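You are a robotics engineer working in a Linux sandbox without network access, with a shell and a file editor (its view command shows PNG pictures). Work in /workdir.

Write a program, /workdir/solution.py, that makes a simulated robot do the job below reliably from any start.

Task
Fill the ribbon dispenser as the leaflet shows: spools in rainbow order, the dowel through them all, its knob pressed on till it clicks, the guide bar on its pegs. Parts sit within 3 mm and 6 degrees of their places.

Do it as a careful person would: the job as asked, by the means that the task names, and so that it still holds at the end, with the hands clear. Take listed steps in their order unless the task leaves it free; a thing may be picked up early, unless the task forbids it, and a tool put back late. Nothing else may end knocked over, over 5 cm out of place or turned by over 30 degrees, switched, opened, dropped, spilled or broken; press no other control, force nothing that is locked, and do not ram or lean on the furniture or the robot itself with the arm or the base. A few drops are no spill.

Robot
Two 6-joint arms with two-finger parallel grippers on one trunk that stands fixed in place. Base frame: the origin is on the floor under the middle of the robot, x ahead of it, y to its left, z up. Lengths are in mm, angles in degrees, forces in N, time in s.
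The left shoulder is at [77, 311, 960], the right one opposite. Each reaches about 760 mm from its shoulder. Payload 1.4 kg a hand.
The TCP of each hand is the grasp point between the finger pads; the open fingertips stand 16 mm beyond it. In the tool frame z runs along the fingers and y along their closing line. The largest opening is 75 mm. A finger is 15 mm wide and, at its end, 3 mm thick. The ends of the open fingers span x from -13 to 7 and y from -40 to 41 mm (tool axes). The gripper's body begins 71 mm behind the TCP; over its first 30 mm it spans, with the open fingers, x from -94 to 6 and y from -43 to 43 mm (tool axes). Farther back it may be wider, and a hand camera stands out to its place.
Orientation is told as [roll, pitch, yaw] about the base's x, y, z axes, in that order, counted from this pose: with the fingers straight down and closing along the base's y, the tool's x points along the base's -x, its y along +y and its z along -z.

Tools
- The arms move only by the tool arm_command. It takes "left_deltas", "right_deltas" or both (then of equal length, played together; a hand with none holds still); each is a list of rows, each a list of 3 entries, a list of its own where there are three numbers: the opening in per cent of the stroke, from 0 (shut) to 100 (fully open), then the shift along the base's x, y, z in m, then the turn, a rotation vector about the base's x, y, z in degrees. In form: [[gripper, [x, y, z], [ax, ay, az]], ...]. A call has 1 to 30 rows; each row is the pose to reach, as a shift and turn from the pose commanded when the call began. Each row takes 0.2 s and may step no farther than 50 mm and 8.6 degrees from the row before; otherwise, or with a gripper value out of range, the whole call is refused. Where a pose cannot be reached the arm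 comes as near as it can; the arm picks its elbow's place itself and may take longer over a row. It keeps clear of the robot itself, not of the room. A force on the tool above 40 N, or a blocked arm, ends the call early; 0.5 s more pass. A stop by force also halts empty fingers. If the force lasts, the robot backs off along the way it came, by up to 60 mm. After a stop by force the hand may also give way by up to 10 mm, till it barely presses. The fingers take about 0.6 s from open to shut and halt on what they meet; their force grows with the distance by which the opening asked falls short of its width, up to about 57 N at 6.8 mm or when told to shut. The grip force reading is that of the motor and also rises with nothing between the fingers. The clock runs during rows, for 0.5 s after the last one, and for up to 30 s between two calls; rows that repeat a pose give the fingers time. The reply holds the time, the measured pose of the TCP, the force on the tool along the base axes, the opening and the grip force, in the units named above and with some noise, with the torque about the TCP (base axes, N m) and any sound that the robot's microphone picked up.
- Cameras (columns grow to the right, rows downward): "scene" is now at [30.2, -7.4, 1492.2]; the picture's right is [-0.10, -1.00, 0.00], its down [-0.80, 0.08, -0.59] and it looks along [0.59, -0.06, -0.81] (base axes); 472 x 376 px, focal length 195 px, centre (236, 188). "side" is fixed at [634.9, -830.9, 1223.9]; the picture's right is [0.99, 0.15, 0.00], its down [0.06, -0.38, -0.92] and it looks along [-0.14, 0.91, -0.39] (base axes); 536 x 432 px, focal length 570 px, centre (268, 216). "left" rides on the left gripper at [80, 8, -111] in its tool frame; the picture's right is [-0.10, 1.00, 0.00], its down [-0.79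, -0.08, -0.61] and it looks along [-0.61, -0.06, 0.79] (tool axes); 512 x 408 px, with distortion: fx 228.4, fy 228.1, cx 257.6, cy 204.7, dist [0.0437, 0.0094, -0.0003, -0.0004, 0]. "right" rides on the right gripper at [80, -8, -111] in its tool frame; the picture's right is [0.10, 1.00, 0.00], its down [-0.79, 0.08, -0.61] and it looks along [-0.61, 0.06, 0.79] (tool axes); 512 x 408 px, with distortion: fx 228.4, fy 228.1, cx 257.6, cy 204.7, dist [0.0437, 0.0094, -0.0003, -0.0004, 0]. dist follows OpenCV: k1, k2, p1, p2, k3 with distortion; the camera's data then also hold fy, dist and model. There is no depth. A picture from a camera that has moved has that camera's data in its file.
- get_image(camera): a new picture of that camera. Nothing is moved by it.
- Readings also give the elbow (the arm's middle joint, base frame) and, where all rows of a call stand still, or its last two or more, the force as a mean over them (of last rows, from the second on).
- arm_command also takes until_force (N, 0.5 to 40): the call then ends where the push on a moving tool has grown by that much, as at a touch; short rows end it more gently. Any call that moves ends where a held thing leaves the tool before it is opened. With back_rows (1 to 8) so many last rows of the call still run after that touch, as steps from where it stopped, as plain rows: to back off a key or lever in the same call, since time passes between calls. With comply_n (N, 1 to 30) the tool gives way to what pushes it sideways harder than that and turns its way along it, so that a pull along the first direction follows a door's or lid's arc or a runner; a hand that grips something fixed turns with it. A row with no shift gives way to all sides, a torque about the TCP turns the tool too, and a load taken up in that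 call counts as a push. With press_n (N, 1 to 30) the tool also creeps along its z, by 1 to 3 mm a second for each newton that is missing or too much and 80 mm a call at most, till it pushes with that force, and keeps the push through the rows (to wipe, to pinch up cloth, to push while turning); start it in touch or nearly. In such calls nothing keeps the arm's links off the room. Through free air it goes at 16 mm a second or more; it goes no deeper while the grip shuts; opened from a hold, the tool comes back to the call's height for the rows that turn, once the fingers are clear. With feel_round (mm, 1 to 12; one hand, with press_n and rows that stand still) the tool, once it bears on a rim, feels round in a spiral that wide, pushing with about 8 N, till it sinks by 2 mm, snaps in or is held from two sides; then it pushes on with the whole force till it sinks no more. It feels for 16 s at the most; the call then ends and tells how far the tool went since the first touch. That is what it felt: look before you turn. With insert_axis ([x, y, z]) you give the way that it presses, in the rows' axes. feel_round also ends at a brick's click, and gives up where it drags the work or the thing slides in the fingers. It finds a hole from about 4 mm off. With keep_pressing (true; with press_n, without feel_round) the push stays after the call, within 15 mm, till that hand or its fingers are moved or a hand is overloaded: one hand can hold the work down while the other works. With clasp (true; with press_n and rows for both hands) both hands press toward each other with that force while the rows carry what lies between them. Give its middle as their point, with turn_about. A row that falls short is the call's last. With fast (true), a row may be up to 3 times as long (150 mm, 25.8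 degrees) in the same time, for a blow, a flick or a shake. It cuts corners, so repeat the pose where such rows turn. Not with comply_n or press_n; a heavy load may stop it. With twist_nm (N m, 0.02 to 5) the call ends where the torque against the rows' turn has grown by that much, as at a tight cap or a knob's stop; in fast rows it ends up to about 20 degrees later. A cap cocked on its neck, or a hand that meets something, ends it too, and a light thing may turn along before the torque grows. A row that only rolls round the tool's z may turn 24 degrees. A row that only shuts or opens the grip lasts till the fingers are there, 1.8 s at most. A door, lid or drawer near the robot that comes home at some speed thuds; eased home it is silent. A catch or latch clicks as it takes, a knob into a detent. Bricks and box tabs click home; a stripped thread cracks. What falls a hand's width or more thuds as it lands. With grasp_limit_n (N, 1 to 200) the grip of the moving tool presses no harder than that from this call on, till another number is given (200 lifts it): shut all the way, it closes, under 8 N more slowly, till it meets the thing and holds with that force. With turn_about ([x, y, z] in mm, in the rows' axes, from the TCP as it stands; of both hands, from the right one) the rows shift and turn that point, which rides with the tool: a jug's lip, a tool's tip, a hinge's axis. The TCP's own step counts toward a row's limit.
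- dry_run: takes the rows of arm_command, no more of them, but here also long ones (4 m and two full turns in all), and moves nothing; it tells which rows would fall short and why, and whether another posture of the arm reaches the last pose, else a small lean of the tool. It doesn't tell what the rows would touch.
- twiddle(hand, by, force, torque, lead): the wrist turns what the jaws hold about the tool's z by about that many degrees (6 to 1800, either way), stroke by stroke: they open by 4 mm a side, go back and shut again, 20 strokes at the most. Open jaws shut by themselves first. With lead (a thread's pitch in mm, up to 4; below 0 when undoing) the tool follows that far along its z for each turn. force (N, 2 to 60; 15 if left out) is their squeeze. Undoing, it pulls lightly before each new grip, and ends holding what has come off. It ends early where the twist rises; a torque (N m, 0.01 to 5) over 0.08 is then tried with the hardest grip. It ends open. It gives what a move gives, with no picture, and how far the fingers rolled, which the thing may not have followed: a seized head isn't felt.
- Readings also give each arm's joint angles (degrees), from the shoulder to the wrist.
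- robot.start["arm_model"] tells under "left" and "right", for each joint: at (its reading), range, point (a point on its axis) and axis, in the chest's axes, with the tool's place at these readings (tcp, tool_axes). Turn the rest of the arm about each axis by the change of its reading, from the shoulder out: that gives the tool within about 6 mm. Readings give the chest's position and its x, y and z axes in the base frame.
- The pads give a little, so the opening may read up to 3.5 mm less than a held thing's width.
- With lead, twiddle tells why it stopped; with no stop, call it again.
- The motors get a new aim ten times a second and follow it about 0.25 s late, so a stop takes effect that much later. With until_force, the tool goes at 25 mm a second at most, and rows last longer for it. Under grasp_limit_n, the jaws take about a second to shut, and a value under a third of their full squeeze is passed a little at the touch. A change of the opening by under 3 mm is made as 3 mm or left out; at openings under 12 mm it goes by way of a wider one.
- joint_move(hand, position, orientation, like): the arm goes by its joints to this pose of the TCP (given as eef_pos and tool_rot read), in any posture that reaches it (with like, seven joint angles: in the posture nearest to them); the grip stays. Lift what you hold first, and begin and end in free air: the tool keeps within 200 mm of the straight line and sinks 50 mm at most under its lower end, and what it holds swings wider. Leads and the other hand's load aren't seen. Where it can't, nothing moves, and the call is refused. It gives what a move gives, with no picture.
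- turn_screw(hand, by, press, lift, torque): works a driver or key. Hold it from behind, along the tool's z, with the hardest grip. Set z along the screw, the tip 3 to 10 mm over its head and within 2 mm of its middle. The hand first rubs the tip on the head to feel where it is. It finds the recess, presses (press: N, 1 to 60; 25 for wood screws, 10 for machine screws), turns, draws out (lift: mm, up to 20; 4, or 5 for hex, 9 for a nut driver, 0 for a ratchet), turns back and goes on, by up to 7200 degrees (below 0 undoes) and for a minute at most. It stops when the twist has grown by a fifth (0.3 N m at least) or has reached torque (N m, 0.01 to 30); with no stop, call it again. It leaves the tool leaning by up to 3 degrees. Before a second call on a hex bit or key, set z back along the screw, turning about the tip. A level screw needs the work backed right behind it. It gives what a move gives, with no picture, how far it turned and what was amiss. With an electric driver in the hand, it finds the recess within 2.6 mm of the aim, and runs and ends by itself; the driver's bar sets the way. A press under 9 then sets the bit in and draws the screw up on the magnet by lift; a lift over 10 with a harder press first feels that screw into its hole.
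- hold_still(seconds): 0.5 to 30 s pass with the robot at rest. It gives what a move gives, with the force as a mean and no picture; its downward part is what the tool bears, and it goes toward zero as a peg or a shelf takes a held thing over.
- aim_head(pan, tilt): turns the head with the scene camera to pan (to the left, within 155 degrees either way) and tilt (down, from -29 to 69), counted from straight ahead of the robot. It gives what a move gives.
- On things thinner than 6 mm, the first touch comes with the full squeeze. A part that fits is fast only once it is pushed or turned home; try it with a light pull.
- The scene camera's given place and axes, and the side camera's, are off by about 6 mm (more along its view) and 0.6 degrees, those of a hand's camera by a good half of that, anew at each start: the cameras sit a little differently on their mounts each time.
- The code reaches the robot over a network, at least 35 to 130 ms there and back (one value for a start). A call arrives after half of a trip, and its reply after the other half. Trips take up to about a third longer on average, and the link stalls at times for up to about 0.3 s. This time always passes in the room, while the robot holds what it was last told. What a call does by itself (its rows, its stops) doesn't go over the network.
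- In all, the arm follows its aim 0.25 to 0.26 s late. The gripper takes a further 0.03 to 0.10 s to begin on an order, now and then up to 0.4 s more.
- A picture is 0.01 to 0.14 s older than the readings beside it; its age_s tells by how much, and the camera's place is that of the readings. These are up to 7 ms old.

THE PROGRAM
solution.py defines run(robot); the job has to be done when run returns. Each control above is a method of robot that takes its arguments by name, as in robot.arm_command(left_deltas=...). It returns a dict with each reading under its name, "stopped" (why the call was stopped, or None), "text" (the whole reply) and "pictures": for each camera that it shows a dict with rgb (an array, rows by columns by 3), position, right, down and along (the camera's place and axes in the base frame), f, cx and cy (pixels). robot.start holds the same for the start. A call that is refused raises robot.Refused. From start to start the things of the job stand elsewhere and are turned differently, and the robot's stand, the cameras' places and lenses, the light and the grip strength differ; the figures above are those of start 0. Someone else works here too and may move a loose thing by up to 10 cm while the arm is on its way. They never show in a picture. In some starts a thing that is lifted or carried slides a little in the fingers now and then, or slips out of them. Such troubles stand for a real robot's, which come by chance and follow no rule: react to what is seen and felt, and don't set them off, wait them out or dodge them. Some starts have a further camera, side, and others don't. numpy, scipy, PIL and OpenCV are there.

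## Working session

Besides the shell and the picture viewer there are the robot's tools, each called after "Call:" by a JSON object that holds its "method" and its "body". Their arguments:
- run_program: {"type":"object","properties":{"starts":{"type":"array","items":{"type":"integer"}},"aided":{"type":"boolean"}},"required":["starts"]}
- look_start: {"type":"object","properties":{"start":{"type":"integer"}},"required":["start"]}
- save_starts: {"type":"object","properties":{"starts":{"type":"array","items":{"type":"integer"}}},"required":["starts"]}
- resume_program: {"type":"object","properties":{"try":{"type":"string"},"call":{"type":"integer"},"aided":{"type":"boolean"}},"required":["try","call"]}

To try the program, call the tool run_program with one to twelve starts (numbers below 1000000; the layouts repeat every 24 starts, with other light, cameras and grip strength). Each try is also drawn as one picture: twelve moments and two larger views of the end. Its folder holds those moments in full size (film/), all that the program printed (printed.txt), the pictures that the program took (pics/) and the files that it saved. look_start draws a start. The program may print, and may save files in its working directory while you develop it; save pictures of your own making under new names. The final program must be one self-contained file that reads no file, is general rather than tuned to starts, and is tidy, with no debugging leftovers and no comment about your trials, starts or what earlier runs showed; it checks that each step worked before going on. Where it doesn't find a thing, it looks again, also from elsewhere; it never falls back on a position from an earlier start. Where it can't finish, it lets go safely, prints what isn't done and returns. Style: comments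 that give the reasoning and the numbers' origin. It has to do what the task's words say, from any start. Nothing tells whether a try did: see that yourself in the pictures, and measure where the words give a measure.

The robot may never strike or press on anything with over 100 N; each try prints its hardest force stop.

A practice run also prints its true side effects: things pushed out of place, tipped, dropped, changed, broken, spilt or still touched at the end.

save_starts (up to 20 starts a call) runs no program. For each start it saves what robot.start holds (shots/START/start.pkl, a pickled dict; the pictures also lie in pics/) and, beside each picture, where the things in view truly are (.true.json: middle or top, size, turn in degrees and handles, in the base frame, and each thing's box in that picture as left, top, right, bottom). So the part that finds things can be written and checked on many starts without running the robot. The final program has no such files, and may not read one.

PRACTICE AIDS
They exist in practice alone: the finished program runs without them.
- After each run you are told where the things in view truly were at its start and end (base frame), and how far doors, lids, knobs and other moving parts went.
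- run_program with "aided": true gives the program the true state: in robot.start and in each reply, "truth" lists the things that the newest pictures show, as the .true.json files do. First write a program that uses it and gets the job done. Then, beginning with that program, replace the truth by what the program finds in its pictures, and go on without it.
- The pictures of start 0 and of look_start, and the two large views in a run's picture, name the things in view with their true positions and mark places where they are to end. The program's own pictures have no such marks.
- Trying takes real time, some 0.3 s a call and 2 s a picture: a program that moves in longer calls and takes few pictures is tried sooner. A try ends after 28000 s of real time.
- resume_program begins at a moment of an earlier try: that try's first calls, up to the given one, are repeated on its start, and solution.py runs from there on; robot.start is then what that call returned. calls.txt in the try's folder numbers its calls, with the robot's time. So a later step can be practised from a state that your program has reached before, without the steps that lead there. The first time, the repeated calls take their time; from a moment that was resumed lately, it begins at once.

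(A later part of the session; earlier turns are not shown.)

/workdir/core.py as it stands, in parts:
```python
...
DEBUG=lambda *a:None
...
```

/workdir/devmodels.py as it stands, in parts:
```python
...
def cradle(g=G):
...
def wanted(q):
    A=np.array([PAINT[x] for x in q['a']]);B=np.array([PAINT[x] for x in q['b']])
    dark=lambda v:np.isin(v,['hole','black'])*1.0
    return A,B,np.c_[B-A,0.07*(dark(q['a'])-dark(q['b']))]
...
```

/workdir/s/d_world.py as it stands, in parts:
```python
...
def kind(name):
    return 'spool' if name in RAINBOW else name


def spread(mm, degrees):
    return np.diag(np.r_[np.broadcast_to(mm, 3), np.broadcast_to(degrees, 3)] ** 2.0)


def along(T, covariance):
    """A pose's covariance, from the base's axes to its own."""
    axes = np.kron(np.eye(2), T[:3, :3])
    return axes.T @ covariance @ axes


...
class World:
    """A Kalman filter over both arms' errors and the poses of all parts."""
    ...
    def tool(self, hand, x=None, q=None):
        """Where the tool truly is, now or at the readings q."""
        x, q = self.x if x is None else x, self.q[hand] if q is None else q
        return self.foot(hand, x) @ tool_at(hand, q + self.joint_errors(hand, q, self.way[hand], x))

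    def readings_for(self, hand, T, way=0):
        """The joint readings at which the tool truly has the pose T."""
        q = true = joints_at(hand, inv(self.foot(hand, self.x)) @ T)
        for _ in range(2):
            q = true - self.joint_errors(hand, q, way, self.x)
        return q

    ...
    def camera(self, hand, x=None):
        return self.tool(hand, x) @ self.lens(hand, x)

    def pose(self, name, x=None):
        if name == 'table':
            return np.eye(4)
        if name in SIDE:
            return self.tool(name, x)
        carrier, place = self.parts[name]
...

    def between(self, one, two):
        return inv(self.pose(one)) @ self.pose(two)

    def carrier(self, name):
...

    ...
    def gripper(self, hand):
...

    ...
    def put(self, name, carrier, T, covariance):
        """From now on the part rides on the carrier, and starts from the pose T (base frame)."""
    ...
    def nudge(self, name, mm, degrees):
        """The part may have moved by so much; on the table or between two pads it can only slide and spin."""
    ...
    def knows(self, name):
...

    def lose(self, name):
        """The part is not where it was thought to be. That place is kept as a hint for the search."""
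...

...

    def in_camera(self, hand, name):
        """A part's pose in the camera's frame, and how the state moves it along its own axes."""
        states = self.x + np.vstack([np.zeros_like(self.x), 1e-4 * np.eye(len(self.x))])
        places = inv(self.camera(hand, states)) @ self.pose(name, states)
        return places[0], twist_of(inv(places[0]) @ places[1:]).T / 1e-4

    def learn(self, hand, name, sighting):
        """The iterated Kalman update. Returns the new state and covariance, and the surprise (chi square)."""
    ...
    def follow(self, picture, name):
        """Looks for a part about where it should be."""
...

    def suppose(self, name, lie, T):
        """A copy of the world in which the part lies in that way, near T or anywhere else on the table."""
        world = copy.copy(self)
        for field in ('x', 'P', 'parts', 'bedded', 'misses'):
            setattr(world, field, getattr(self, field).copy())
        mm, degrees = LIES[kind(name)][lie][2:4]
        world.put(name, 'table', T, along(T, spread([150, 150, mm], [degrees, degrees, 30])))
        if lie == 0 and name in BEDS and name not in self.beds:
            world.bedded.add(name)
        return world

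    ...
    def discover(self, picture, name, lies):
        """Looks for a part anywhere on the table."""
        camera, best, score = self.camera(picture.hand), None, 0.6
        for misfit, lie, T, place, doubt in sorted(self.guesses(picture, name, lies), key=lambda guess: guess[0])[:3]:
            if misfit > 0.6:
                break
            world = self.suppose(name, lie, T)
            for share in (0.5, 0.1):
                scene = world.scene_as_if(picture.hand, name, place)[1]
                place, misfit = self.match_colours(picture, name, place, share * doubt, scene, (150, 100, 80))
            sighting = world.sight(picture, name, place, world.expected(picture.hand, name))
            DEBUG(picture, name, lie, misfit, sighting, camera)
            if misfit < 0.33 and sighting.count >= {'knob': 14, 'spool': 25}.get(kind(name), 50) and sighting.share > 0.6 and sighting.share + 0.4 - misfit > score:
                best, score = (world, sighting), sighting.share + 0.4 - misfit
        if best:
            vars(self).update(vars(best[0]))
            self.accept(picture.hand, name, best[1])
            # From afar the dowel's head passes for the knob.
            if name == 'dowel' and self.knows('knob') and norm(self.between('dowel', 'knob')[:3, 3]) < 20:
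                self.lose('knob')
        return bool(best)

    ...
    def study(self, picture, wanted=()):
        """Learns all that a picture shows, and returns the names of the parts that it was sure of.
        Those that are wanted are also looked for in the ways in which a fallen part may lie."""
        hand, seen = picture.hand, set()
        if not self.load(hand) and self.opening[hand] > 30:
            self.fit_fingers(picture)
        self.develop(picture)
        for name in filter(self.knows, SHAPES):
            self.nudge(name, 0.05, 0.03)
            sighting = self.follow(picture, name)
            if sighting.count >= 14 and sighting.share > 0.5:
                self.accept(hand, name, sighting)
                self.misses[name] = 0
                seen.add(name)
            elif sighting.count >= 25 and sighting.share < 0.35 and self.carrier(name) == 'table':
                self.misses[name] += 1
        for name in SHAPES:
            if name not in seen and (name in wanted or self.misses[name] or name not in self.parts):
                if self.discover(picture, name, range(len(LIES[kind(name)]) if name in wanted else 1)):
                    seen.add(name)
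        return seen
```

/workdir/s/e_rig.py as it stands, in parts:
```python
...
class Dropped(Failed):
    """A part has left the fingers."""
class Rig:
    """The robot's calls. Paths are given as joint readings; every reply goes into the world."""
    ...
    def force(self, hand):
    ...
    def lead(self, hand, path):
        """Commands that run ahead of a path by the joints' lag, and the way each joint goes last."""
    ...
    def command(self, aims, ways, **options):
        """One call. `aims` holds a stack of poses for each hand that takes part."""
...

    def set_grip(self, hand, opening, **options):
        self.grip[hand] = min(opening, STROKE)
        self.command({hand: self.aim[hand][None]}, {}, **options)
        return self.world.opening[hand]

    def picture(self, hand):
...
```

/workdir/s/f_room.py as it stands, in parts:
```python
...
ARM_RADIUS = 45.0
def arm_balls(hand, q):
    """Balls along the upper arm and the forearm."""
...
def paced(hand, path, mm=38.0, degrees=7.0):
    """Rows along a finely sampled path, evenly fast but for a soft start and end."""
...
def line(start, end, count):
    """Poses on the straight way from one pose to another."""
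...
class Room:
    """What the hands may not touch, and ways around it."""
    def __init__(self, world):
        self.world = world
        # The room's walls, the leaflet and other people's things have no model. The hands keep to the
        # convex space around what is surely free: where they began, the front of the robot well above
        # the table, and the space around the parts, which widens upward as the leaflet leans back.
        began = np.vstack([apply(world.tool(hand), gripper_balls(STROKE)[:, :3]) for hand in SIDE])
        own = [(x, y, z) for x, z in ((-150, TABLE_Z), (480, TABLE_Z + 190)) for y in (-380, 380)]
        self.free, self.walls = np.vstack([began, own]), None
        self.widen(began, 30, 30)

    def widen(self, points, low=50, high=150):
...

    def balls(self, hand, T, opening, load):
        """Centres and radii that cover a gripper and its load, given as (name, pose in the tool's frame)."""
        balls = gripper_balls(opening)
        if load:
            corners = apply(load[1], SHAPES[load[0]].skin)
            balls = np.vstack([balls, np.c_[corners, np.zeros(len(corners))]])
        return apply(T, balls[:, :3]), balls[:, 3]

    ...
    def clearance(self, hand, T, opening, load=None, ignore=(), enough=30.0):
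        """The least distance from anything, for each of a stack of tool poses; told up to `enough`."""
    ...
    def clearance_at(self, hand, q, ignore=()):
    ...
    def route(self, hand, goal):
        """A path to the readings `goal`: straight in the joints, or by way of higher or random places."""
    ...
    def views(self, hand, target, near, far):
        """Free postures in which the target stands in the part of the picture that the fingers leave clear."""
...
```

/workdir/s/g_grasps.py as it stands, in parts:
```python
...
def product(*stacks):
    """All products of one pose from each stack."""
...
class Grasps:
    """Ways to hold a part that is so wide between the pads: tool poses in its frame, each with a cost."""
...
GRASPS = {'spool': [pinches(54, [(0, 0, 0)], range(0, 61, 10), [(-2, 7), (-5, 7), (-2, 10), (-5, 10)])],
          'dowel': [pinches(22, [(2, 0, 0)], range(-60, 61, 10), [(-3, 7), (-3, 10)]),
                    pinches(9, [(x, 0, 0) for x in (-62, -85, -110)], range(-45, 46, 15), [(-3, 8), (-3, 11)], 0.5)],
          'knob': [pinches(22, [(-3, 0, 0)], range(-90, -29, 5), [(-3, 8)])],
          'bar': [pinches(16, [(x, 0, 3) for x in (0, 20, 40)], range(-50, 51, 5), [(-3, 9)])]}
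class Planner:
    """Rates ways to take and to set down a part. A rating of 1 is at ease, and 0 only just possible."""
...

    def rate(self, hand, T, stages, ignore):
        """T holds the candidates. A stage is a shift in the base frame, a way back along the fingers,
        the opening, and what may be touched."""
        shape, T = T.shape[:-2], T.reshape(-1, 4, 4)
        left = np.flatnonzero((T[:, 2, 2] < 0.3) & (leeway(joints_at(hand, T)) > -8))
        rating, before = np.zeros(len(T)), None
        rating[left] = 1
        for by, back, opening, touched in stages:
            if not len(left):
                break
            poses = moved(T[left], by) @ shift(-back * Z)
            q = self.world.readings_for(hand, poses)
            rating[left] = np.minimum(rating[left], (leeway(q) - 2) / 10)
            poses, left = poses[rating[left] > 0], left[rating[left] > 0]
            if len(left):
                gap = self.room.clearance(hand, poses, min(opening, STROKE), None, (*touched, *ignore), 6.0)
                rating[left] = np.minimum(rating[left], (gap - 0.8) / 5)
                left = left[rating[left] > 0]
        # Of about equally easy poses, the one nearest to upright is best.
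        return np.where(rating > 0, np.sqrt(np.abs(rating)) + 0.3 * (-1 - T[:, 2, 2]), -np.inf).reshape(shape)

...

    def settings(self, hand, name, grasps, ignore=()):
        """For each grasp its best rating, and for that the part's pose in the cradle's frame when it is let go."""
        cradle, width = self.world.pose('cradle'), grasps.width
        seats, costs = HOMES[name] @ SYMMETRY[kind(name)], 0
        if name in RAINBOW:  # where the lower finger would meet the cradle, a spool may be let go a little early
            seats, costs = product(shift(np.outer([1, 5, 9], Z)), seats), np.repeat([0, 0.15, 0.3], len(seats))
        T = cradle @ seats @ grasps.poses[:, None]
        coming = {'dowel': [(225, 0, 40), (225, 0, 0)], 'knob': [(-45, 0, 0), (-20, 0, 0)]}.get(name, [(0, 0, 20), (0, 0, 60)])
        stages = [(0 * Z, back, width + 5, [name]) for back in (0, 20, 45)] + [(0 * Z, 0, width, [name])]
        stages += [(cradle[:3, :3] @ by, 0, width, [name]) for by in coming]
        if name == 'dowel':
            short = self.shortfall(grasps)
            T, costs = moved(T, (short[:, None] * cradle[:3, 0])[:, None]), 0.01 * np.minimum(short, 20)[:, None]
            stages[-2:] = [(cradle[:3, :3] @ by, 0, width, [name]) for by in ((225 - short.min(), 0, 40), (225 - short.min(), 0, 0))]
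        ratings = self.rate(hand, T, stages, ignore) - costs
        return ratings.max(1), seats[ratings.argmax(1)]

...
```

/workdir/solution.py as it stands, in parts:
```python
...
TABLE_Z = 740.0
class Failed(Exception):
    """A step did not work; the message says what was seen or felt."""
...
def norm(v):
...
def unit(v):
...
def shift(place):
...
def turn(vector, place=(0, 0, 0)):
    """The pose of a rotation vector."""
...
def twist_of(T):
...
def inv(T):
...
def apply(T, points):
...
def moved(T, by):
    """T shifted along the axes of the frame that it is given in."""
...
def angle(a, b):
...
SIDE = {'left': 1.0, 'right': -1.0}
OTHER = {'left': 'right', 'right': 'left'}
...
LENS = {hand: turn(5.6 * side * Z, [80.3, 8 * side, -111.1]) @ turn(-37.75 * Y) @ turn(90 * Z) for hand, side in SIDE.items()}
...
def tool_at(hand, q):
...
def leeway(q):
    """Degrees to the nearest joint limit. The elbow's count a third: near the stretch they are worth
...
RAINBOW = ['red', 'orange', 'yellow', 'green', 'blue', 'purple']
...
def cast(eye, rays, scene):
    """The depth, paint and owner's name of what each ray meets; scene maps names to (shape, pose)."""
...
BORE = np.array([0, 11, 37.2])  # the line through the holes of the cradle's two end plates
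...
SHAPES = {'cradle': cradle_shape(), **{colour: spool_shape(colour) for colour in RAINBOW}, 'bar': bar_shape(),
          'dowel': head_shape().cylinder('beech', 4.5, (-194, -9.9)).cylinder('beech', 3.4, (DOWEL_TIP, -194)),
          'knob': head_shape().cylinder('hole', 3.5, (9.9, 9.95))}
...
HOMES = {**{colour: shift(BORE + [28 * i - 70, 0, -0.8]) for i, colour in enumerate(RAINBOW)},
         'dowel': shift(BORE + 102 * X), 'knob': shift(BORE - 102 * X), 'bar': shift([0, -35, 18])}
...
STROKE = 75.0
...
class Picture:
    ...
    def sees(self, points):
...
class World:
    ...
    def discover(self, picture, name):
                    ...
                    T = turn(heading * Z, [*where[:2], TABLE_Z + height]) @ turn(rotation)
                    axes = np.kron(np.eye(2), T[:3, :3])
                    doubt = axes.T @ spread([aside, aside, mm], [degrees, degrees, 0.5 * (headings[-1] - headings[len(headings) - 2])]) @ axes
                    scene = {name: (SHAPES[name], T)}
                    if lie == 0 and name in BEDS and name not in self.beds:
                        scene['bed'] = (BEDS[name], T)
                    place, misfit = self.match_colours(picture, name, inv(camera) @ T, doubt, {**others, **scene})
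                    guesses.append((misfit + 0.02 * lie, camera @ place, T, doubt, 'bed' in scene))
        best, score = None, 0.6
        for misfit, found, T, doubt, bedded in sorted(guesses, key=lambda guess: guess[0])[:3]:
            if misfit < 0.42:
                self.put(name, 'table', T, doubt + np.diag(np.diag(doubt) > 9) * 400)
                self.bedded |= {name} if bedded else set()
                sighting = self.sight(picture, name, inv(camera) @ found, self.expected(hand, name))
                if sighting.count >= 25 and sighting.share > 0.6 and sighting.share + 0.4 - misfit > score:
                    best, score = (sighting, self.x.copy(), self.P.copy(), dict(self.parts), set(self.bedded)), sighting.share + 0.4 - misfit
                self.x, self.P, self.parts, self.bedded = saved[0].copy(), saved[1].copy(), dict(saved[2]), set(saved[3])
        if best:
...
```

View /workdir/start0/pics/000_scene.png

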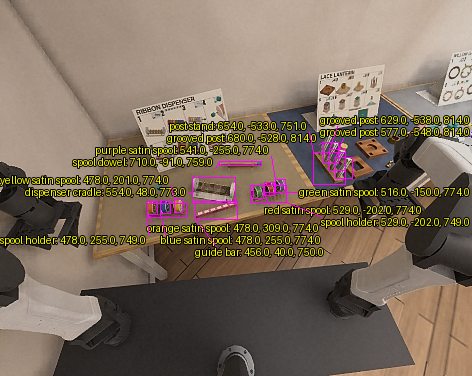

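View /workdir/start0/pics/000_side.png

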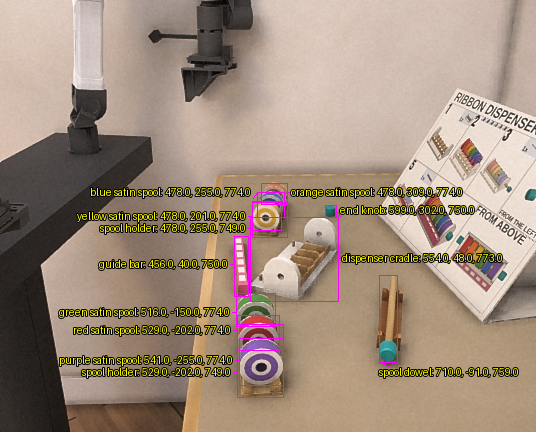

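```bash
cd /workdir && export OMP_NUM_THREADS=1 && python3 - <<'E'
s=open('s/d_world.py').read()
s=s.replace("            DEBUG(picture, name, lie, misfit, sighting, camera)\n","")
s=s.replace("        camera, best, score = self.camera(picture.hand), None, 0.6\n","        best, score = None, 0.6\n")
open('s/d_world.py','w').write(s)
E
(python3 t.py 0,1,2,3,4 20 > /tmp/a.txt 2>&1 &) ; python3 t.py 5,6,7,8,9 20 > /tmp/b.txt 2>&1; sleep 15; cat /tmp/a.txt /tmp/b.txt | cut -c1-420
```

```text
009_start1 |0l 5 orange:17 cradle:10 green:25 blue:12 bar:12 |1r 3 red:8 |2l 6 purple:12 dowel:11 |3l 5  |4l 5  |5l 5  |6l 8 yellow:11 knob:15 |7l 6  |8r 4  |9r 5  |10r 4  |11r 5  |12r 5  |13r 6  
   missing [] res [0.4 0.5 0.8 0.4 0.3 0.9 1.1 1.4 0.4 1.2] rot [-0.02 -0.09  1.81] 30s [array([ 3.1,  1.2,  0.4, -0.5,  0.2, -0. ]), array([-2.7,  4.1, -6.8, -0.3, -0.3, -0. ])]
009_start2 |0l 4 orange:14 yellow:15 knob:16 blue:14 |1r 2 bar:27 cradle:30 |2l 4 dowel:5 green:5 |3l 4 red:6 |4l 4  |5l 4  |6l 4  |7l 3  |8r 3  |9r 3  |10r 6 purple:11 |11r 5  |12r 6  |13r 3  
   missing [] res [0.4 1.1 0.6 1.1 0.6 1.6 1.  2.5 2.4 1.1] rot [-0.32  0.19  1.04] 32s [array([ 0.6,  3.5, -0.4,  0.2,  0. ,  0.2]), array([-0.4,  2.3, -4.7, -0.2, -0.3, -0.2])]
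009_start3 |0l 4 orange:4 bar:2 cradle:2 blue:3 |1r 5 yellow:4 red:6 |2l 6 green:7 |3l 4  |4l 7  |5l 1 dowel:9 |6l 4  |7l 5  |8r 1  |9r 5 purple:5 |10r 5  |11r 5  |12r 9  |13r 9  
   missing ['knob'] res [0.9 0.6 0.9 0.8 1.3 0.8 0.7 5.6 2.4] rot [ 0.15 -0.37  0.19] 29s [array([-1.4,  0.6, -1.2,  0.1, -0. , -0.2]), array([ 0. , -1.4,  3.1,  0. ,  0.1,  0.1])]
009_start4 |0l 4 yellow:5 cradle:3 knob:4 bar:3 |1r 2  |2l 3 dowel:10 green:9 |3l 5 purple:13 red:12 |4l 7 orange:3 blue:4 |5l 4  |6l 6  |7l 3  |8r 4  
   missing [] res [0.8 0.7 0.6 1.  1.  4.4 1.  2.2 0.2 0.8] rot [ 0.19 -0.12  0.86] 27s [array([-0.4,  1.8,  6.3, -0. , -0.4,  0. ]), array([-1.3,  3.5, -2.1, -0.4, -0.5, -0.4])]
009_start5 |0l 4 orange:9 yellow:10 green:17 blue:10 |1r 0  |2l 8 bar:10 cradle:10 purple:13 knob:10 dowel:10 red:11 |3l 6  |4l 5  |5l 4  |6l 8  |7l 7  |8r 3  |9r 5  |10r 4  |11r 4  |12r 5  |13r 5  
   missing [] res [1.8 1.4 0.7 1.4 0.8 0.9 0.6 1.1 0.8 3.9] rot [ 0.12 -0.4   0.98] 36s [array([-0.3, -1.5, -0.7, -0.2, -0.3,  0.4]), array([ 1.3,  0.9, 15.2, -0.3,  0.5, -0.3])]
009_start6 |0l 6 orange:13 yellow:6 blue:9 cradle:15 green:28 knob:19 |1r 0  |2l 5 dowel:17 red:14 purple:16 |3l 4  |4l 6  |5l 4  |6l 4  |7l 6  |8r 5  |9r 3 bar:3 |10r 7  |11r 5  |12r 5  |13r 6  
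   missing [] res [1.1 0.9 0.7 1.1 0.7 1.  0.5 1.5 5.1 1.9] rot [ 0.37 -0.45  0.07] 36s [array([ 1.6,  1.1, -0.8, -0.1,  0.1,  0.4]), array([ 0.6, -2.1, -1.2,  0.1,  0.1, -0.3])]
009_start8 |0l 5 blue:6 red:9 cradle:4 bar:2 knob:1 |1r 3 green:1 |2l 8 orange:7 purple:4 |3l 6 dowel:13 |4l 9 yellow:1 |5l 2  |6l 5  |7l 9  |8r 7  |9r 9  |10r 5  |11r 8  |12r 9  |13r 9  
   missing [] res [1.7 0.5 1.6 1.3 2.3 0.5 1.8 0.7 9.8 1.7] rot [ 0.1  -0.12  0.54] 34s [array([ 1.9, -1. ,  0.9, -0.2,  0.1,  0.3]), array([ 2. ,  0.4, -1.4, -0.1,  0.4,  0.1])]
009_start9 |0l 2 orange:3 knob:4 |1r 1 green:26 |2l 7 yellow:9 blue:10 red:14 cradle:11 bar:10 purple:15 |3l 5  |4l 6  |5l 1  |6l 6  |7l 4  |8r 5 dowel:5 |9r 4  |10r 4  |11r 6  |12r 6  |13r 4  
   missing [] res [0.6 0.8 1.2 1.2 0.7 0.4 0.4 1.1 0.6 2.8] rot [ 0.15 -0.6  -0.28] 39s [array([ 1.1,  3.1,  8. , -0.8,  0.4,  0.7]), array([-0.8,  0.1, -2.6, -0.4,  0. , -0.3])]
009_start16 |0l 1 knob:10 |1r 1 cradle:9 |2l 6 orange:3 blue:3 bar:5 green:8 |3l 5 dowel:15 red:12 purple:13 |4l 5 yellow:8 |5l 1  |6l 6  |7l 4  |8r 7  |9r 5  |10r 3  |11r 7  |12r 6  |13r 6  
   missing [] res [1.2 1.  1.8 0.9 1.2 0.6 1.8 1.1 1.2 0.6] rot [-0.23  0.17  1.39] 37s [array([-0.4, -0.2,  0.2, -0.4,  0.2,  0.6]), array([ 1.1, -1.2,  5.6, -0.4,  0.2, -0.5])]
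009_start19 |0l 7 orange:28 yellow:21 blue:25 cradle:17 bar:10 green:10 knob:16 |1r 2  |2l 6 dowel:5 red:1 purple:2 |3l 5  |4l 7  |5l 4  |6l 6  |7l 3  |8r 4  |9r 6  |10r 7  |11r 2  |12r 5  |13r 5  
   missing [] res [0.4 1.3 0.4 0.5 0.2 0.4 0.7 0.8 0.9 1. ] rot [-0.03  0.15 -0.29] 26s [array([-1.2,  1.9, -7.4, -0.1,  0.2,  0.2]), array([-0.2,  4.7,  4.8, -0.4,  0.3, -0.4])]
```

```bash
cd /workdir && python3 - <<'E'
s=open('s/d_world.py').read()
s=s.replace('''    def in_camera(self, hand, name):
        """A part's pose in the camera's frame, and how the state moves it along its own axes."""
        states = self.x + np.vstack([np.zeros_like(self.x), 1e-4 * np.eye(len(self.x))])
        places = inv(self.camera(hand, states)) @ self.pose(name, states)
        return places[0], twist_of(inv(places[0]) @ places[1:]).T / 1e-4
''','''    def linearise(self, place):
        """A pose that is given as a function of the state, and how the state moves it along its own axes."""
        places = place(self.x + np.vstack([np.zeros_like(self.x), 1e-4 * np.eye(len(self.x))]))
        return places[0], twist_of(inv(places[0]) @ places[1:]).T / 1e-4

    def doubt(self, place):
        """The covariance of the position of such a pose."""
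        J = self.linearise(place)[1][:3]
        return J @ self.P @ J.T

    def in_camera(self, hand, name):
        return self.linearise(lambda x: inv(self.camera(hand, x)) @ self.pose(name, x))
''')
s=s.replace('''            sighting = self.follow(picture, name)
            if sighting.count >= 14 and sighting.share > 0.5:
''','''            sighting = self.follow(picture, name)
            if sighting.count >= 14 and sighting.share < 0.7 and (name in wanted or self.carrier(name) in SIDE):
                sighting = self.follow_further(picture, name, sighting)
            if sighting.count >= 14 and sighting.share > 0.5:
''')
s=s.replace('''    def suppose(self, name, lie, T):
        """A copy of the world in which the part lies in that way, near T or anywhere else on the table."""
        world = copy.copy(self)
        for field in ('x', 'P', 'parts', 'bedded', 'misses'):
            setattr(world, field, getattr(self, field).copy())
''','''    def fork(self):
        world = copy.copy(self)
        for field in ('x', 'P', 'q', 'opening', 'parts', 'beds', 'bedded', 'misses'):
            setattr(world, field, getattr(self, field).copy())
        return world

    def follow_further(self, picture, name, poor):
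        """The part fits poorly where it should be. Has it been pushed, or has it slid in the fingers?"""
        world = self.fork()
        world.nudge(name, 6, 8)
        sighting = world.follow(picture, name)
        if sighting.count < 14 or sighting.share < poor.share + 0.12:
            return poor
        self.P = world.P
        return sighting

    def suppose(self, name, lie, T):
        """A copy of the world in which the part lies in that way, near T or anywhere else on the table."""
        world = self.fork()
''')
open('s/d_world.py','w').write(s)

s=open('s/e_rig.py').read()
s=s.replace('''    def set_grip(self''','''    def shake(self, hand, q):
        """A shiver that dies away leaves each joint in the middle of its friction's dead band."""
        swings = np.outer([1, -0.9, 0.8, -0.7, 0.6, -0.5, 0.45, -0.4, 0.35, -0.3, 0.2, -0.1, 0, 0], [0.6, 0.8, -1.2, 1, 0.8, 0.8])
        return self.command({hand: tool_at(hand, q + swings[2:])}, {hand: np.zeros(6)})

    def set_grip(self''')
open('s/e_rig.py','w').write(s)

s=open('s/f_room.py').read()
s=s.replace('''        self.free, self.walls = np.vstack([began, own]), None
''','''        self.free, self.walls, self.admitted = np.vstack([began, own]), None, {}
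''')
s=s.replace('''    def balls(self, hand, T, opening, load):''','''    def admit(self, name):
        """There is room around a part, and for the dowel and the knob to come at the cradle's ends."""
        T, corners = self.world.pose(name), SHAPES[name].corners
        if norm(T[:3, 3] - self.admitted.get(name, 0)) > 15:
            self.admitted[name] = T[:3, 3]
            box = list(itertools.product(*zip(corners.min(0), corners.max(0))))
            self.widen(apply(T, box + [BORE + 340 * X, BORE - 150 * X] * (name == 'cradle')))

    def balls(self, hand, T, opening, load):''')
open('s/f_room.py','w').write(s)
E
cat > s/h_hands.py <<'E'
# ---------------------------------------------------------------------------------------- hands

# Places on the table within the arms' reach, for keeping track of a search.
SPOTS = np.array([(x, y, TABLE_Z + 20.0) for x in range(120, 800, 30) for y in range(-600, 900, 30)])


class Hands:
    """Moving, looking, gripping and letting go."""

    def __init__(self, robot):
        self.rig = Rig(robot)
        self.world = self.rig.world
        self.room = Room(self.world)
        self.planner = Planner(self.room)
        self.parked = dict(self.world.q)
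        self.unseen = np.ones(len(SPOTS))

    # Moving.

    def go(self, hand, path, **options):
        stopped, load = self.rig.follow(hand, path, **options), self.world.load(hand)
        if load and self.world.opening[hand] < 3:
            self.world.lose(load)
            raise Dropped(f'the {load} slipped out of the {hand} hand')
        if stopped:
            raise Failed(f'the {hand} hand was stopped: {stopped}')

    def path_through(self, hand, poses):
        """The readings for poses that begin at the present one. The joints' slack follows their way."""
        way = self.world.way[hand]
        last = self.rig.lead(hand, self.world.readings_for(hand, poses, way))[1]
        path = self.world.readings_for(hand, poses, np.linspace(way, last, len(poses)))
        if leeway(path[-1]) < -1:
            raise Failed(f'the {hand} hand is at the end of its reach')
        return path

    def slide(self, hand, T, step=12.0):
        """Straight to a pose, by so many mm a row."""
        self.go(hand, paced(hand, self.path_through(hand, line(self.world.tool(hand), T, 12)), step, step / 3))

    def travel(self, hand, q):
        if np.abs(q - self.world.q[hand]).max() > 1.5:
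            self.go(hand, self.room.route(hand, q))

    def come(self, hand, T):
        """To a pose, by whatever way is free."""
        q = self.world.readings_for(hand, T)
        if leeway(q) < -1:
            raise Failed(f'the {hand} hand is at the end of its reach')
        self.travel(hand, q)

    def park(self, hand):
        self.travel(hand, self.parked[hand])

    def trim(self, hand, T, points, within):
        """Brings points of the tool's frame to where the pose T puts them, to within so many mm."""
        world, bias = self.world, 0
        for _ in range(5):
            if norm(apply(world.tool(hand), points) - apply(T, points)).max() < within:
                return
            q = world.readings_for(hand, T)
            self.rig.shake(hand, q + bias)
            bias = bias + 0.5 * (q - world.q[hand])

    # Looking.

    def study(self, picture, wanted=()):
        world = self.world
        seen = world.study(picture, wanted)
        for name in seen:
            if world.carrier(name) == 'table':
                self.room.admit(name)
        spots = apply(inv(world.camera(picture.hand)), SPOTS)
        self.unseen *= 1 - 0.7 * (picture.sees(spots) & (norm(spots) < 550))
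        return seen

    def look(self, hand, *wanted):
        """Takes a picture, and tells whether it shows all that is wanted."""
        return set(wanted) <= self.study(self.rig.picture(hand), wanted)

    def in_view(self, hand, q, points):
        """For each posture and point: is the point in the clear part of the picture, and how far is it?"""
        sights = apply(inv(self.world.tool(hand, q=q)), points) - LENS[hand][:3, 3]
        slopes = sights[..., :2] / np.maximum(sights[..., 2:], 1)
        return (slopes[..., 0] < 0) & (slopes[..., 0] > -0.62) & (np.abs(slopes[..., 1]) < 0.9), norm(sights)

    def search(self, names):
        """Looks over the table till the parts are found: first around where they were, or near the others."""
        world = self.world
        self.unseen[:] = np.maximum(self.unseen, 0.5 * any(name in world.parts for name in names))
        for turn_ in range(16):
            missing = [name for name in names if not world.knows(name)]
            if not missing:
                return
            lost = [name for name in missing if name in world.parts]
            hints = [world.pose(name)[:2, 3] for name in lost or world.parts] or [(450, 100)]
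            near = np.exp(-0.5 * (norm(SPOTS[:, None, :2] - hints).min(1) / (70 + 15 * turn_ if lost else 170)) ** 2)
            weights, options = self.unseen ** 2 * (near + 0.002), []
            for hand, target in itertools.product(SIDE, world.random.choice(SPOTS, 4, p=weights / weights.sum())):
                q = self.room.views(hand, target, 260, 420)
                if len(q):
                    T = world.tool(hand, q=q)
                    clear, far = self.in_view(hand, q, SPOTS)
                    # Steep views part the spools of a row best. The unknown is kept 110 mm below the gripper.
                    steep = np.clip((T[:, 2, 3:] - TABLE_Z + 100) / far - 0.45, 0, 0.35)
                    centres, radii = self.room.balls(hand, T, STROKE, self.room.held(hand))
                    gain = (clear * (far < 520) * steep) @ weights * ((centres[..., 2] - radii).min(1) > TABLE_Z + 110)
                    gain *= (0.4 if world.load(hand) else 1) / (1 + norm(q - world.q[hand]) / 300)
                    options.append((gain.max(), hand, q[gain.argmax()]))
            gain, hand, q = max(options, key=lambda option: option[0], default=(0, None, None))
            if gain > 0:
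                self.travel(hand, q)
                self.look(hand, *(missing if turn_ > 7 else lost))
        missing = [name for name in names if not world.knows(name)]
        if missing:
            raise Failed('not found: ' + ', '.join(missing))

    def viewpoint(self, hand, points, near, far, liking, room=None):
        """The posture with the freest sight of some points; liking(q, rays) adds to a posture's worth."""
        world, other = self.world, OTHER[hand]
        q = np.vstack([world.q[hand], (room or self.room).views(hand, points.mean(0), near, far)])
        eyes = apply(world.tool(hand, q=q), LENS[hand][:3, 3])
        clear, distance = self.in_view(hand, q, points)
        scene = {name: entry for name, entry in world.scene().items() if name != hand}
        for i, point in enumerate(points):
            rays, arm = unit(eyes - point), arm_balls(other, world.q[other]) - point
            reach = np.clip(rays @ arm.T, 0, distance[:, i, None])
            clear[:, i] &= cast(point + 4 * rays.mean(0), rays, scene)[0] > distance[:, i] - 10
            clear[:, i] &= norm(reach[..., None] * rays[:, None] - arm).min(1) > ARM_RADIUS
        worth = clear.mean(1) - np.maximum(distance.mean(1) - near, 0) / 500 + liking(q, unit(points.mean(0) - eyes))
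        worth[0] -= 10 * ((room or self.room).clearance_at(hand, q[:1])[0] < 15)
        return q[worth.argmax()], worth.max()

    def inspect(self, name, hand=None, like=None):
        """Looks closely at a part, if possible from a posture like the given one. Tells whether it was seen."""
        world, options = self.world, []
        points = np.array([world.pose(name)[:3, 3]]) + (45 * Z if name == 'cradle' else 0)
        for hand in [hand] if hand else [hand for hand in SIDE if world.carrier(name) != hand]:
            near = world.q[hand] if like is None else like
            q, worth = self.viewpoint(hand, points, 200, 330, lambda q, rays: -norm(q - near) / 200 - 0.4 * rays[:, 2])
            options.append((worth - 0.4 * bool(world.load(hand)), hand, q))
        _, hand, q = max(options, key=lambda option: option[0])
        self.travel(hand, q)
        return self.look(hand, name)

    def approach(self, hand, name, goal):
        """To the pose goal(), which depends on a part, and a look at that part. If the arm's errors there are
        still unsure by over 3 mm, it first looks from further off."""
        world = self.world
        q = world.readings_for(hand, goal())
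        if np.trace(world.doubt(lambda x: inv(world.tool(hand, x, q)) @ world.pose(name, x))) > 4 ** 2:
            self.confirm(name, self.inspect(name, hand, q))
        self.come(hand, goal())
        self.confirm(name, self.look(hand, name))

    def confirm(self, name, seen):
        if not seen:
            self.world.misses[name] += 1
            raise Failed(f'the {name} was not seen where it was expected')

    # Gripping.

    def close_on(self, hand, name, width, grasp):
        """Grips a part; `grasp` is the tool's pose in the part's frame."""
        world, rig = self.world, self.rig

        def goal(back=50):
            return world.pose(name) @ grasp @ shift(-back * Z)

        def gap(opening):
            return self.room.clearance(hand, np.array([goal(back) for back in (0, 20, 50)]), opening, None, [name], 6.0).min()

        openings = [min(width + extra, STROKE) for extra in (22, 16, 12, 9, 6)]
        rig.grip[hand] = max(openings, key=lambda opening: min(gap(opening), (opening - width) / 2))
        self.approach(hand, name, goal)
        for back in (22, 0):
            off = twist_of(inv(world.tool(hand)) @ goal(back + 25))
            if norm(off[:3]) > 15 or norm(off[3:]) > 10 or gap(width + 6) < -0.5:
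                raise Failed(f'the {name} lies otherwise than planned')
            self.slide(hand, goal(back))
            if back:
                self.look(hand, name)
        self.trim(hand, goal(0), np.zeros((1, 3)), 3)
        if abs(rig.set_grip(hand, 0) - width + 1.5) > 3.5:
            felt = world.opening[hand]
            self.let_go(hand, width + 8)
            world.nudge(name, 5, 8)
            raise Failed(f'the fingers shut to {felt:.0f} mm on the {name}')

    def hold(self, hand, name):
        """From now on the part rides on the hand. The pads have centred it and turned it parallel to them."""
        world = self.world
        place = world.between(hand, name)
        if name == 'bar':
            across = np.cross(place[:3, 1], Y) * np.sign(place[1, 1])
        else:
            across = np.cross(place[:3, 0], place[:3, 0] * [1, 0, 1])
        pinch = apply(place, (inv(place)[:3, 3] @ X) * X)
        place = shift(pinch * [1, 0, 1]) @ turn(np.degrees(across)) @ shift(-pinch) @ place
        lever = np.eye(6)
        lever[:3, 3:] = np.radians(np.cross(np.eye(3), place[:3, 3] - pinch * [1, 0, 1])).T
        world.put(name, hand, world.tool(hand) @ place, along(place, lever @ spread([1.5, 0.3, 1.5], [0.6, 2, 0.6]) @ lever.T))

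    def take(self, hand, name, width, grasp):
        self.close_on(hand, name, width, grasp)
        self.hold(hand, name)
        self.slide(hand, moved(self.world.tool(hand), 45 * Z))

    def let_go(self, hand, opening, back=45):
        self.rig.set_grip(hand, opening)
        self.slide(hand, self.world.tool(hand) @ shift(-back * Z))


E
cat > s/i_job.py <<'E'
# ------------------------------------------------------------------------------------------ job

class Job(Hands):
    """The leaflet's steps."""

    def off_home(self, name):
        """How many mm and degrees a part is from its place in the cradle."""
        place = inv(HOMES[name]) @ self.world.between('cradle', name)
        tilt = angle(place[:3, 0] * (1 if name in ('dowel', 'knob') else np.sign(place[0, 0])), X)
        return norm(place[:3, 3]), max(tilt, angle(place[:3, 2], Z) if name == 'bar' else 0)

    def in_place(self, name):
        if not self.world.knows(name) or self.world.carrier(name) != 'cradle':
            return False
        mm, degrees = self.off_home(name)
        return mm < 2.5 and degrees < 5

    def fetch(self, name, hands=tuple(SIDE)):
        """Takes a part in a grasp with which it can also be put in."""
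        options = []
        for hand, grasps in itertools.product(hands, GRASPS[kind(name)]):
            takings, poses = self.planner.takings(hand, name, grasps, [OTHER[hand]])
            if takings.max() > -np.inf:
                ratings = np.minimum(takings, self.planner.settings(hand, name, grasps, [OTHER[hand]])[0]) - grasps.costs
                options.append((ratings.max(), hand, grasps.width, poses[ratings.argmax()]))
        rating, hand, width, grasp = max(options, key=lambda option: option[0], default=(-np.inf, None, None, None))
        if rating == -np.inf:
            raise Failed(f'no grasp for the {name}')
        self.park(OTHER[hand])
        self.take(hand, name, width, grasp)

    def seat_for(self, hand, name):
        """The best of the part's like poses in the cradle, for the way in which it is held."""
        held = Grasps(round(self.world.opening[hand] + 1.5), self.world.between(name, hand)[None], 0)
        ratings, seats = self.planner.settings(hand, name, held, [OTHER[hand]], ease=2)
        if ratings[0] == -np.inf:
            raise Failed(f'the {name} can not be put in as it is held')
        return seats[0]

    def lay_spool(self, hand, name):
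        world, seat = self.world, self.seat_for(hand, name)

        def goal(up=60):
            return moved(world.pose('cradle') @ seat, up * Z) @ world.between(name, hand)

        self.approach(hand, 'cradle', goal)
        seat = self.seat_for(hand, name)
        above = HOMES[name][2, 3] + 25 - seat[2, 3]
        self.slide(hand, goal(above))
        self.look(hand, 'cradle', name)
        self.trim(hand, goal(above), world.between(hand, name)[None, :3, 3], 1.8)
        self.slide(hand, goal(0), 8)
        width = world.opening[hand]
        world.put(name, 'cradle', moved(world.pose(name), (HOMES[name] - world.between('cradle', name))[2, 3] * Z), spread(2, 4))
        world.nudge('cradle', 1, 0.5)
        self.let_go(hand, width + 7)
        self.confirm(name, self.look(hand, name))

    def fit(self, name):
        world = self.world
        for _ in range(6):
            try:
                if self.in_place(name):
                    return True
                for part in ('cradle', name):
                    if world.misses[part] == 1 and not self.inspect(part):
                        world.lose(part)
                    self.search([part])
                if world.carrier(name) not in SIDE:
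                    self.fetch(name)
                {'spool': self.lay_spool}[kind(name)](world.carrier(name), name)
            except Failed as why:
                print(f'{name}: {why}')
        return self.in_place(name)

    def begin(self):
        for picture in list(self.rig.pictures.values()):
            self.study(picture)
        self.search(list(SHAPES))


E
python3 - <<'E'
s=open('/workdir/s/g_grasps.py').read()
s=s.replace("def rate(self, hand, T, stages, ignore):","def rate(self, hand, T, stages, ignore, ease=0):")
s=s.replace("(leeway(q) - 2) / 10)","(leeway(q) - 2 + ease) / 10)").replace("(gap - 0.8) / 5)","(gap - 0.8 + ease) / 5)")
s=s.replace("def settings(self, hand, name, grasps, ignore=()):","def settings(self, hand, name, grasps, ignore=(), ease=0):").replace("self.rate(hand, T, stages, ignore) - costs","self.rate(hand, T, stages, ignore, ease) - costs")
open('/workdir/s/g_grasps.py','w').write(s)
E
cat > x/dev.py <<'E'
import pickle,time,traceback,os,zlib,base64
np.set_printoptions(precision=2,suppress=True,linewidth=190)
NAMES={'dispenser cradle':'cradle','guide bar':'bar','end knob':'knob','spool dowel':'dowel',**{c+' satin spool':c for c in RAINBOW}}
class Logged:
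    def __init__(s,robot):
        s.r=robot; s.start=robot.start; s.Refused=robot.Refused; s.log=[]; s.n=0; s.clock=0; s.truth={}
    def __getattr__(s,n):
        def f(**kw):
            r=getattr(s.r,n)(**kw); s.n+=1; s.clock=r.get('clock',s.clock)
            s.truth.update({NAMES[t['name']]:t for t in r.get('truth',[]) if t['name'] in NAMES})
            s.log.append((s.n,n,kw,{k:v for k,v in r.items() if k!='pictures'})); 
            if n=='arm_command' and (r['stopped'] or 'sound' in r['text'].lower() or 'click' in r['text'].lower()): note('  REPLY',r['stopped'],[l for l in r['text'].split('\n') if any(k in l.lower() for k in ('sound','click','thud','heard','felt'))])
            return r
        return f
LOG=[]; LOOKS=[]; STATE={}; T0=time.time()
def note(*a):
    R=STATE['robot']; LOG.append('%3d %5.0fs '%(R.n,R.clock)+' '.join(str(x) for x in a))
def world_state(w): return copy.deepcopy({k:v for k,v in vars(w).items()})
def checkpoint(job,tag):
    st={'world':world_state(job.world),'room':{k:v for k,v in vars(job.room).items() if k!='world'},'rig':{k:v for k,v in vars(job.rig).items() if k not in('world','robot','pictures','reply')},
        'job':{k:v for k,v in vars(job).items() if k not in('world','rig','room','planner')},'n':STATE['robot'].n}
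    pickle.dump(st,open(f'cp_{tag}.pkl','wb')); note('CHECKPOINT',tag)
def restore(robot,st):
    job=Job.__new__(Job); w=World.__new__(World); vars(w).update(st['world'])
    job.world=w; job.rig=Rig.__new__(Rig); vars(job.rig).update(st['rig'],world=w,robot=robot,pictures={},reply=robot.start)
    job.room=Room.__new__(Room); vars(job.room).update(st['room'],world=w); job.planner=Planner(job.room); vars(job).update(st['job']); robot.n=st['n']
    return job
_study=World.study; _accept=World.accept; ACC=[]
def accept(w,hand,name,s):
    ACC.append('%s %.2f/%d%s'%(name[:3],s.share,s.count,'' if (k:=w.learn(hand,name,s)[2])<15 else ' !%.0f'%k)); _accept(w,hand,name,s)
def study(w,p,wanted=()):
    ACC.clear(); raw=p.rgb.astype(np.uint8); t=time.time(); before=world_state(w); seen=_study(w,p,wanted)
    note('look#%d'%len(LOOKS),p.hand[0],wanted or '',', '.join(ACC),*['MISS '+n for n in wanted if n not in seen],*['m:%s%d'%(n,k) for n,k in w.misses.items() if k],'(%.1fs)'%(time.time()-t))
    LOOKS.append(dict(hand=p.hand,png=cv2.imencode('.png',raw)[1],matrix=p.matrix,dist=p.dist,before=before,after=world_state(w),wanted=wanted,truth=dict(STATE['robot'].truth),n=STATE['robot'].n)); return seen
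World.study=study; World.accept=accept
def traced(cls,name,after=None):
    f=getattr(cls,name)
    def g(s,*a,**k):
        if not after: note(name,*[x for x in a if isinstance(x,(str,int,float,list))])
        r=f(s,*a,**k)
        if after: note(name,*after(s,r,*a,**k))
        return r
    setattr(cls,name,g)
def terr(w,hand,T):
    e=twist_of(inv(T)@w.tool(hand)); return [hand[0],'err',(T[:3,:3]@e[:3]).round(1),'%.1f°'%norm(e[3:])]
for n in 'search inspect approach close_on let_go fetch park'.split(): traced(Job,n)
traced(Job,'slide',lambda s,r,hand,T,*a,**k: terr(s.world,hand,T)+['F',s.rig.force(hand)])
traced(Rig,'shake',lambda s,r,hand,q,*a,**k: [hand[0],'dq',(s.world.q[hand]-q).round(2),(tool_at(hand,s.world.q[hand])-tool_at(hand,q))[:3,3].round(1)])
traced(Rig,'set_grip',lambda s,r,hand,o,**k: [hand[0],o,'->',r])
traced(Job,'seat_for',lambda s,r,hand,name: [name,'held',twist_of(s.world.between(hand,name))[:3].round(1),'axis',s.world.between(hand,name)[:3,0].round(2),'seat',r[:3,3].round(0)])
_print=print
def print(*a): _print(*a); note('PRINT',*a)
def run(robot):
    robot=Logged(robot); STATE['robot']=robot; job=None
    try:
        job=restore(robot,pickle.loads(zlib.decompress(base64.b85decode(RESUME)))) if RESUME else Job(robot)
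        experiment(job,robot)
    except Exception: print(traceback.format_exc())
    finally:
        if job: checkpoint(job,'end')
        open('log.txt','w').write('\n'.join(LOG)+'\n'); pickle.dump(LOOKS,open('looks.pkl','wb')); pickle.dump(robot.log,open('log.pkl','wb'))
        _print('real %.0fs, %d looks, %d calls'%(time.time()-T0,len(LOOKS),robot.n))
E
cat > x/spools.py <<'E'
def experiment(job,robot):
    print(os.path.exists('/workdir/core.py'),os.getcwd(),os.cpu_count())
    job.begin(); checkpoint(job,'found')
    for n in RAINBOW:
        ok=job.fit(n); print(n,ok,np.round(job.off_home(n),1)); checkpoint(job,n)
        if not ok: break
E
cat > build.py <<'E'
import glob,sys,zlib,base64
args=sys.argv[1:]; cp=[a for a in args if a.endswith('.pkl')]; extra=[a for a in args if a.endswith('.py')]
src=''.join(open(f).read() for f in sorted(glob.glob('/workdir/s/[a-y]_*.py')))
if extra:
    src+=''.join('\n\n'+open(f).read() for f in ['/workdir/x/dev.py']+extra)
    src+='\nRESUME=%r\n'%(base64.b85encode(zlib.compress(open(cp[0],'rb').read())) if cp else None)
    if cp:
        import pickle; print('resume at call',pickle.load(open(cp[0],'rb'))['n'])
else: src+=open('/workdir/s/z_run.py').read()
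open('/workdir/solution.py','w').write(src.rstrip('\n')+'\n'); compile(src,'solution.py','exec'); print(src.count('\n'),'lines')
E
python3 build.py x/spools.py; python3 -m pyflakes solution.py 2>&1 | head
```

```text
1650 lines
python3.13: No module named pyflakes
```

Call:
{"method": "run_program", "body": {"starts": [0,1,3]}}

```text
start 0: the program ran to its end; ended at 350 s after 156 calls; force stops 0; side effects: none; picture: runs/010_start0/film.png
truly, at the start (base frame, mm): dispenser cradle middle [554.0, 48.0, 773.0], turned -107.0 degrees; red satin spool middle [529.0, -202.0, 774.0], turned -166.0 degrees; orange satin spool middle [478.0, 309.0, 774.0], turned -180.0 degrees; yellow satin spool middle [478.0, 201.0, 774.0], turned 0.0 degrees; green satin spool middle [516.0, -150.0, 774.0], turned 13.0 degrees; blue satin spool middle [478.0, 255.0, 774.0], turned 180.0 degrees; purple satin spool middle [541.0, -255.0, 774.0], turned 13.0 degrees; spool dowel middle [710.0, -91.0, 759.0], turned -68.0 degrees; guide bar middle [456.0, 40.0, 750.0], turned -76.0 degrees; end knob middle [599.0, 302.0, 750.0], turned 172.0 degrees; grooved post middle [577.0, -548.0, 814.0], turned -79.0 degrees; spool holder middle [478.0, 255.0, 749.0], turned -90.0 degrees; grooved post middle [629.0, -538.0, 814.0], turned -79.0 degrees; spool holder middle [529.0, -202.0, 749.0], turned -77.0 degrees; grooved post middle [680.0, -528.0, 814.0], turned -79.0 degrees; post stand middle [654.0, -533.0, 751.0], turned 11.0 degrees
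truly, at the end (base frame, mm): dispenser cradle middle [551.0, 46.0, 773.0], turned -107.0 degrees; red satin spool middle [582.0, 109.0, 777.0], turned -17.0 degrees; orange satin spool middle [573.0, 82.0, 777.0], turned -17.0 degrees; yellow satin spool middle [565.0, 55.0, 777.0], turned -17.0 degrees; green satin spool middle [557.0, 29.0, 777.0], turned 163.0 degrees; blue satin spool middle [550.0, 3.0, 777.0], turned -17.0 degrees; purple satin spool middle [541.0, -25.0, 777.0], turned -17.0 degrees; spool dowel middle [710.0, -91.0, 759.0], turned -68.0 degrees; guide bar middle [456.0, 40.0, 750.0], turned -76.0 degrees; end knob middle [599.0, 302.0, 750.0], turned 172.0 degrees; spool holder middle [526.0, -203.0, 749.0], turned -76.0 degrees; dowel rest middle [709.0, -94.0, 751.0], turned -95.0 degrees; spool holder middle [477.0, 255.0, 749.0], turned -90.0 degrees; ribbon dispenser leaflet middle [862.0, 156.0, 873.0], turned -70.0 degrees
True /workdir/runs/010_start0 2
red True [1.2 1.3]
orange True [1.9 2.1]
yellow True [1.6 1.6]
green True [1.  0.5]
blue True [1.6 0.7]
purple True [1.3 1.6]
real 551s, 46 looks, 156 calls

start 1: the program ran to its end; ended at 405 s after 165 calls; force stops 0; side effects: none; picture: runs/010_start1/film.png
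truly, at the start (base frame, mm): dispenser cradle middle [498.0, 187.0, 773.0], turned -86.0 degrees; red satin spool middle [491.0, -77.0, 774.0], turned -157.0 degrees; orange satin spool middle [443.0, 445.0, 774.0], turned 177.0 degrees; yellow satin spool middle [436.0, 337.0, 774.0], turned -3.0 degrees; green satin spool middle [470.0, -27.0, 774.0], turned 23.0 degrees; blue satin spool middle [440.0, 391.0, 774.0], turned 176.0 degrees; purple satin spool middle [512.0, -126.0, 774.0], turned 23.0 degrees; spool dowel middle [675.0, 4.0, 759.0], turned -47.0 degrees; guide bar middle [424.0, 123.0, 750.0], turned -85.0 degrees; end knob middle [597.0, 491.0, 750.0], turned -51.0 degrees; grooved post middle [542.0, -442.0, 814.0], turned -79.0 degrees; grooved post middle [593.0, -432.0, 814.0], turned -79.0 degrees; spool holder middle [440.0, 391.0, 749.0], turned -93.0 degrees; grooved post middle [644.0, -422.0, 814.0], turned -79.0 degrees; post stand middle [619.0, -427.0, 751.0], turned 11.0 degrees; crown frame middle [603.0, -567.0, 749.0], turned -74.0 degrees
truly, at the end (base frame, mm): dispenser cradle middle [496.0, 191.0, 773.0], turned -84.0 degrees; red satin spool middle [504.0, 245.0, 782.0], turned 103.0 degrees; orange satin spool middle [443.0, 445.0, 774.0], turned 177.0 degrees; yellow satin spool middle [436.0, 337.0, 774.0], turned -3.0 degrees; green satin spool middle [467.0, -28.0, 774.0], turned -157.0 degrees; blue satin spool middle [440.0, 391.0, 774.0], turned 176.0 degrees; purple satin spool middle [509.0, -128.0, 774.0], turned 23.0 degrees; spool dowel middle [675.0, 4.0, 759.0], turned -47.0 degrees; guide bar middle [424.0, 123.0, 750.0], turned -85.0 degrees; end knob middle [597.0, 491.0, 750.0], turned -51.0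 degrees; grooved post middle [542.0, -442.0, 814.0], turned -79.0 degrees; grooved post middle [593.0, -432.0, 814.0], turned -79.0 degrees; spool holder middle [488.0, -78.0, 749.0], turned -67.0 degrees; grooved post middle [644.0, -422.0, 814.0], turned -79.0 degrees; grooved post middle [695.0, -412.0, 814.0], turned -79.0 degrees; post stand middle [619.0, -427.0, 751.0], turned 11.0 degrees
True /workdir/runs/010_start1 2
red: the red was not seen where it was expected
red: not found: red
red: not found: red
red: not found: red
red False [8.3 1.4]
real 606s, 69 looks, 165 calls

start 3: the program ran to its end; ended at 74 s after 29 calls; force stops 0; side effects: rd red is still touched; picture: runs/010_start3/film.png
truly, at the start (base frame, mm): dispenser cradle middle [538.0, 92.0, 773.0], turned -73.0 degrees; red satin spool middle [529.0, -188.0, 774.0], turned -170.0 degrees; orange satin spool middle [448.0, 347.0, 774.0], turned -172.0 degrees; yellow satin spool middle [463.0, 240.0, 774.0], turned 8.0 degrees; green satin spool middle [520.0, -135.0, 774.0], turned 9.0 degrees; blue satin spool middle [455.0, 293.0, 774.0], turned -172.0 degrees; purple satin spool middle [538.0, -241.0, 774.0], turned 9.0 degrees; spool dowel middle [723.0, -181.0, 759.0], turned -40.0 degrees; guide bar middle [471.0, 69.0, 750.0], turned -84.0 degrees; end knob middle [726.0, 312.0, 750.0], turned -67.0 degrees; spool holder middle [529.0, -188.0, 749.0], turned -81.0 degrees; spool holder middle [455.0, 293.0, 749.0], turned -82.0 degrees
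truly, at the end (base frame, mm): dispenser cradle middle [542.0, 101.0, 773.0], turned -77.0 degrees; red satin spool middle [540.0, 179.0, 833.0], turned 22.0 degrees; orange satin spool middle [448.0, 347.0, 774.0], turned -172.0 degrees; yellow satin spool middle [463.0, 240.0, 774.0], turned 8.0 degrees; green satin spool middle [520.0, -135.0, 774.0], turned -171.0 degrees; blue satin spool middle [455.0, 293.0, 774.0], turned -172.0 degrees; purple satin spool middle [537.0, -242.0, 774.0], turned -171.0 degrees; spool dowel middle [723.0, -181.0, 759.0], turned -40.0 degrees; guide bar middle [471.0, 69.0, 750.0], turned -84.0 degrees; end knob middle [726.0, 312.0, 750.0], turned -67.0 degrees; spool holder middle [455.0, 293.0, 749.0], turned -82.0 degrees; ribbon dispenser leaflet middle [895.0, 105.0, 873.0], turned -79.0 degrees; spool holder middle [528.0, -188.0, 749.0], turned -81.0 degrees; dowel rest middle [725.0, -184.0, 751.0], turned -67.0 degrees
True /workdir/runs/010_start3 2
red: a move was refused: row 1 steps farther than a row can; nothing moved
red: a move was refused: row 1 steps farther than a row can; nothing moved
red: a move was refused: row 1 steps farther than a row can; nothing moved
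red: a move was refused: row 1 steps farther than a row can; nothing moved
red: a move was refused: row 1 steps farther than a row can; nothing moved
red: a move was refused: row 1 steps farther than a row can; nothing moved
red False [56.1  3. ]
real 128s, 8 looks, 23 calls
```

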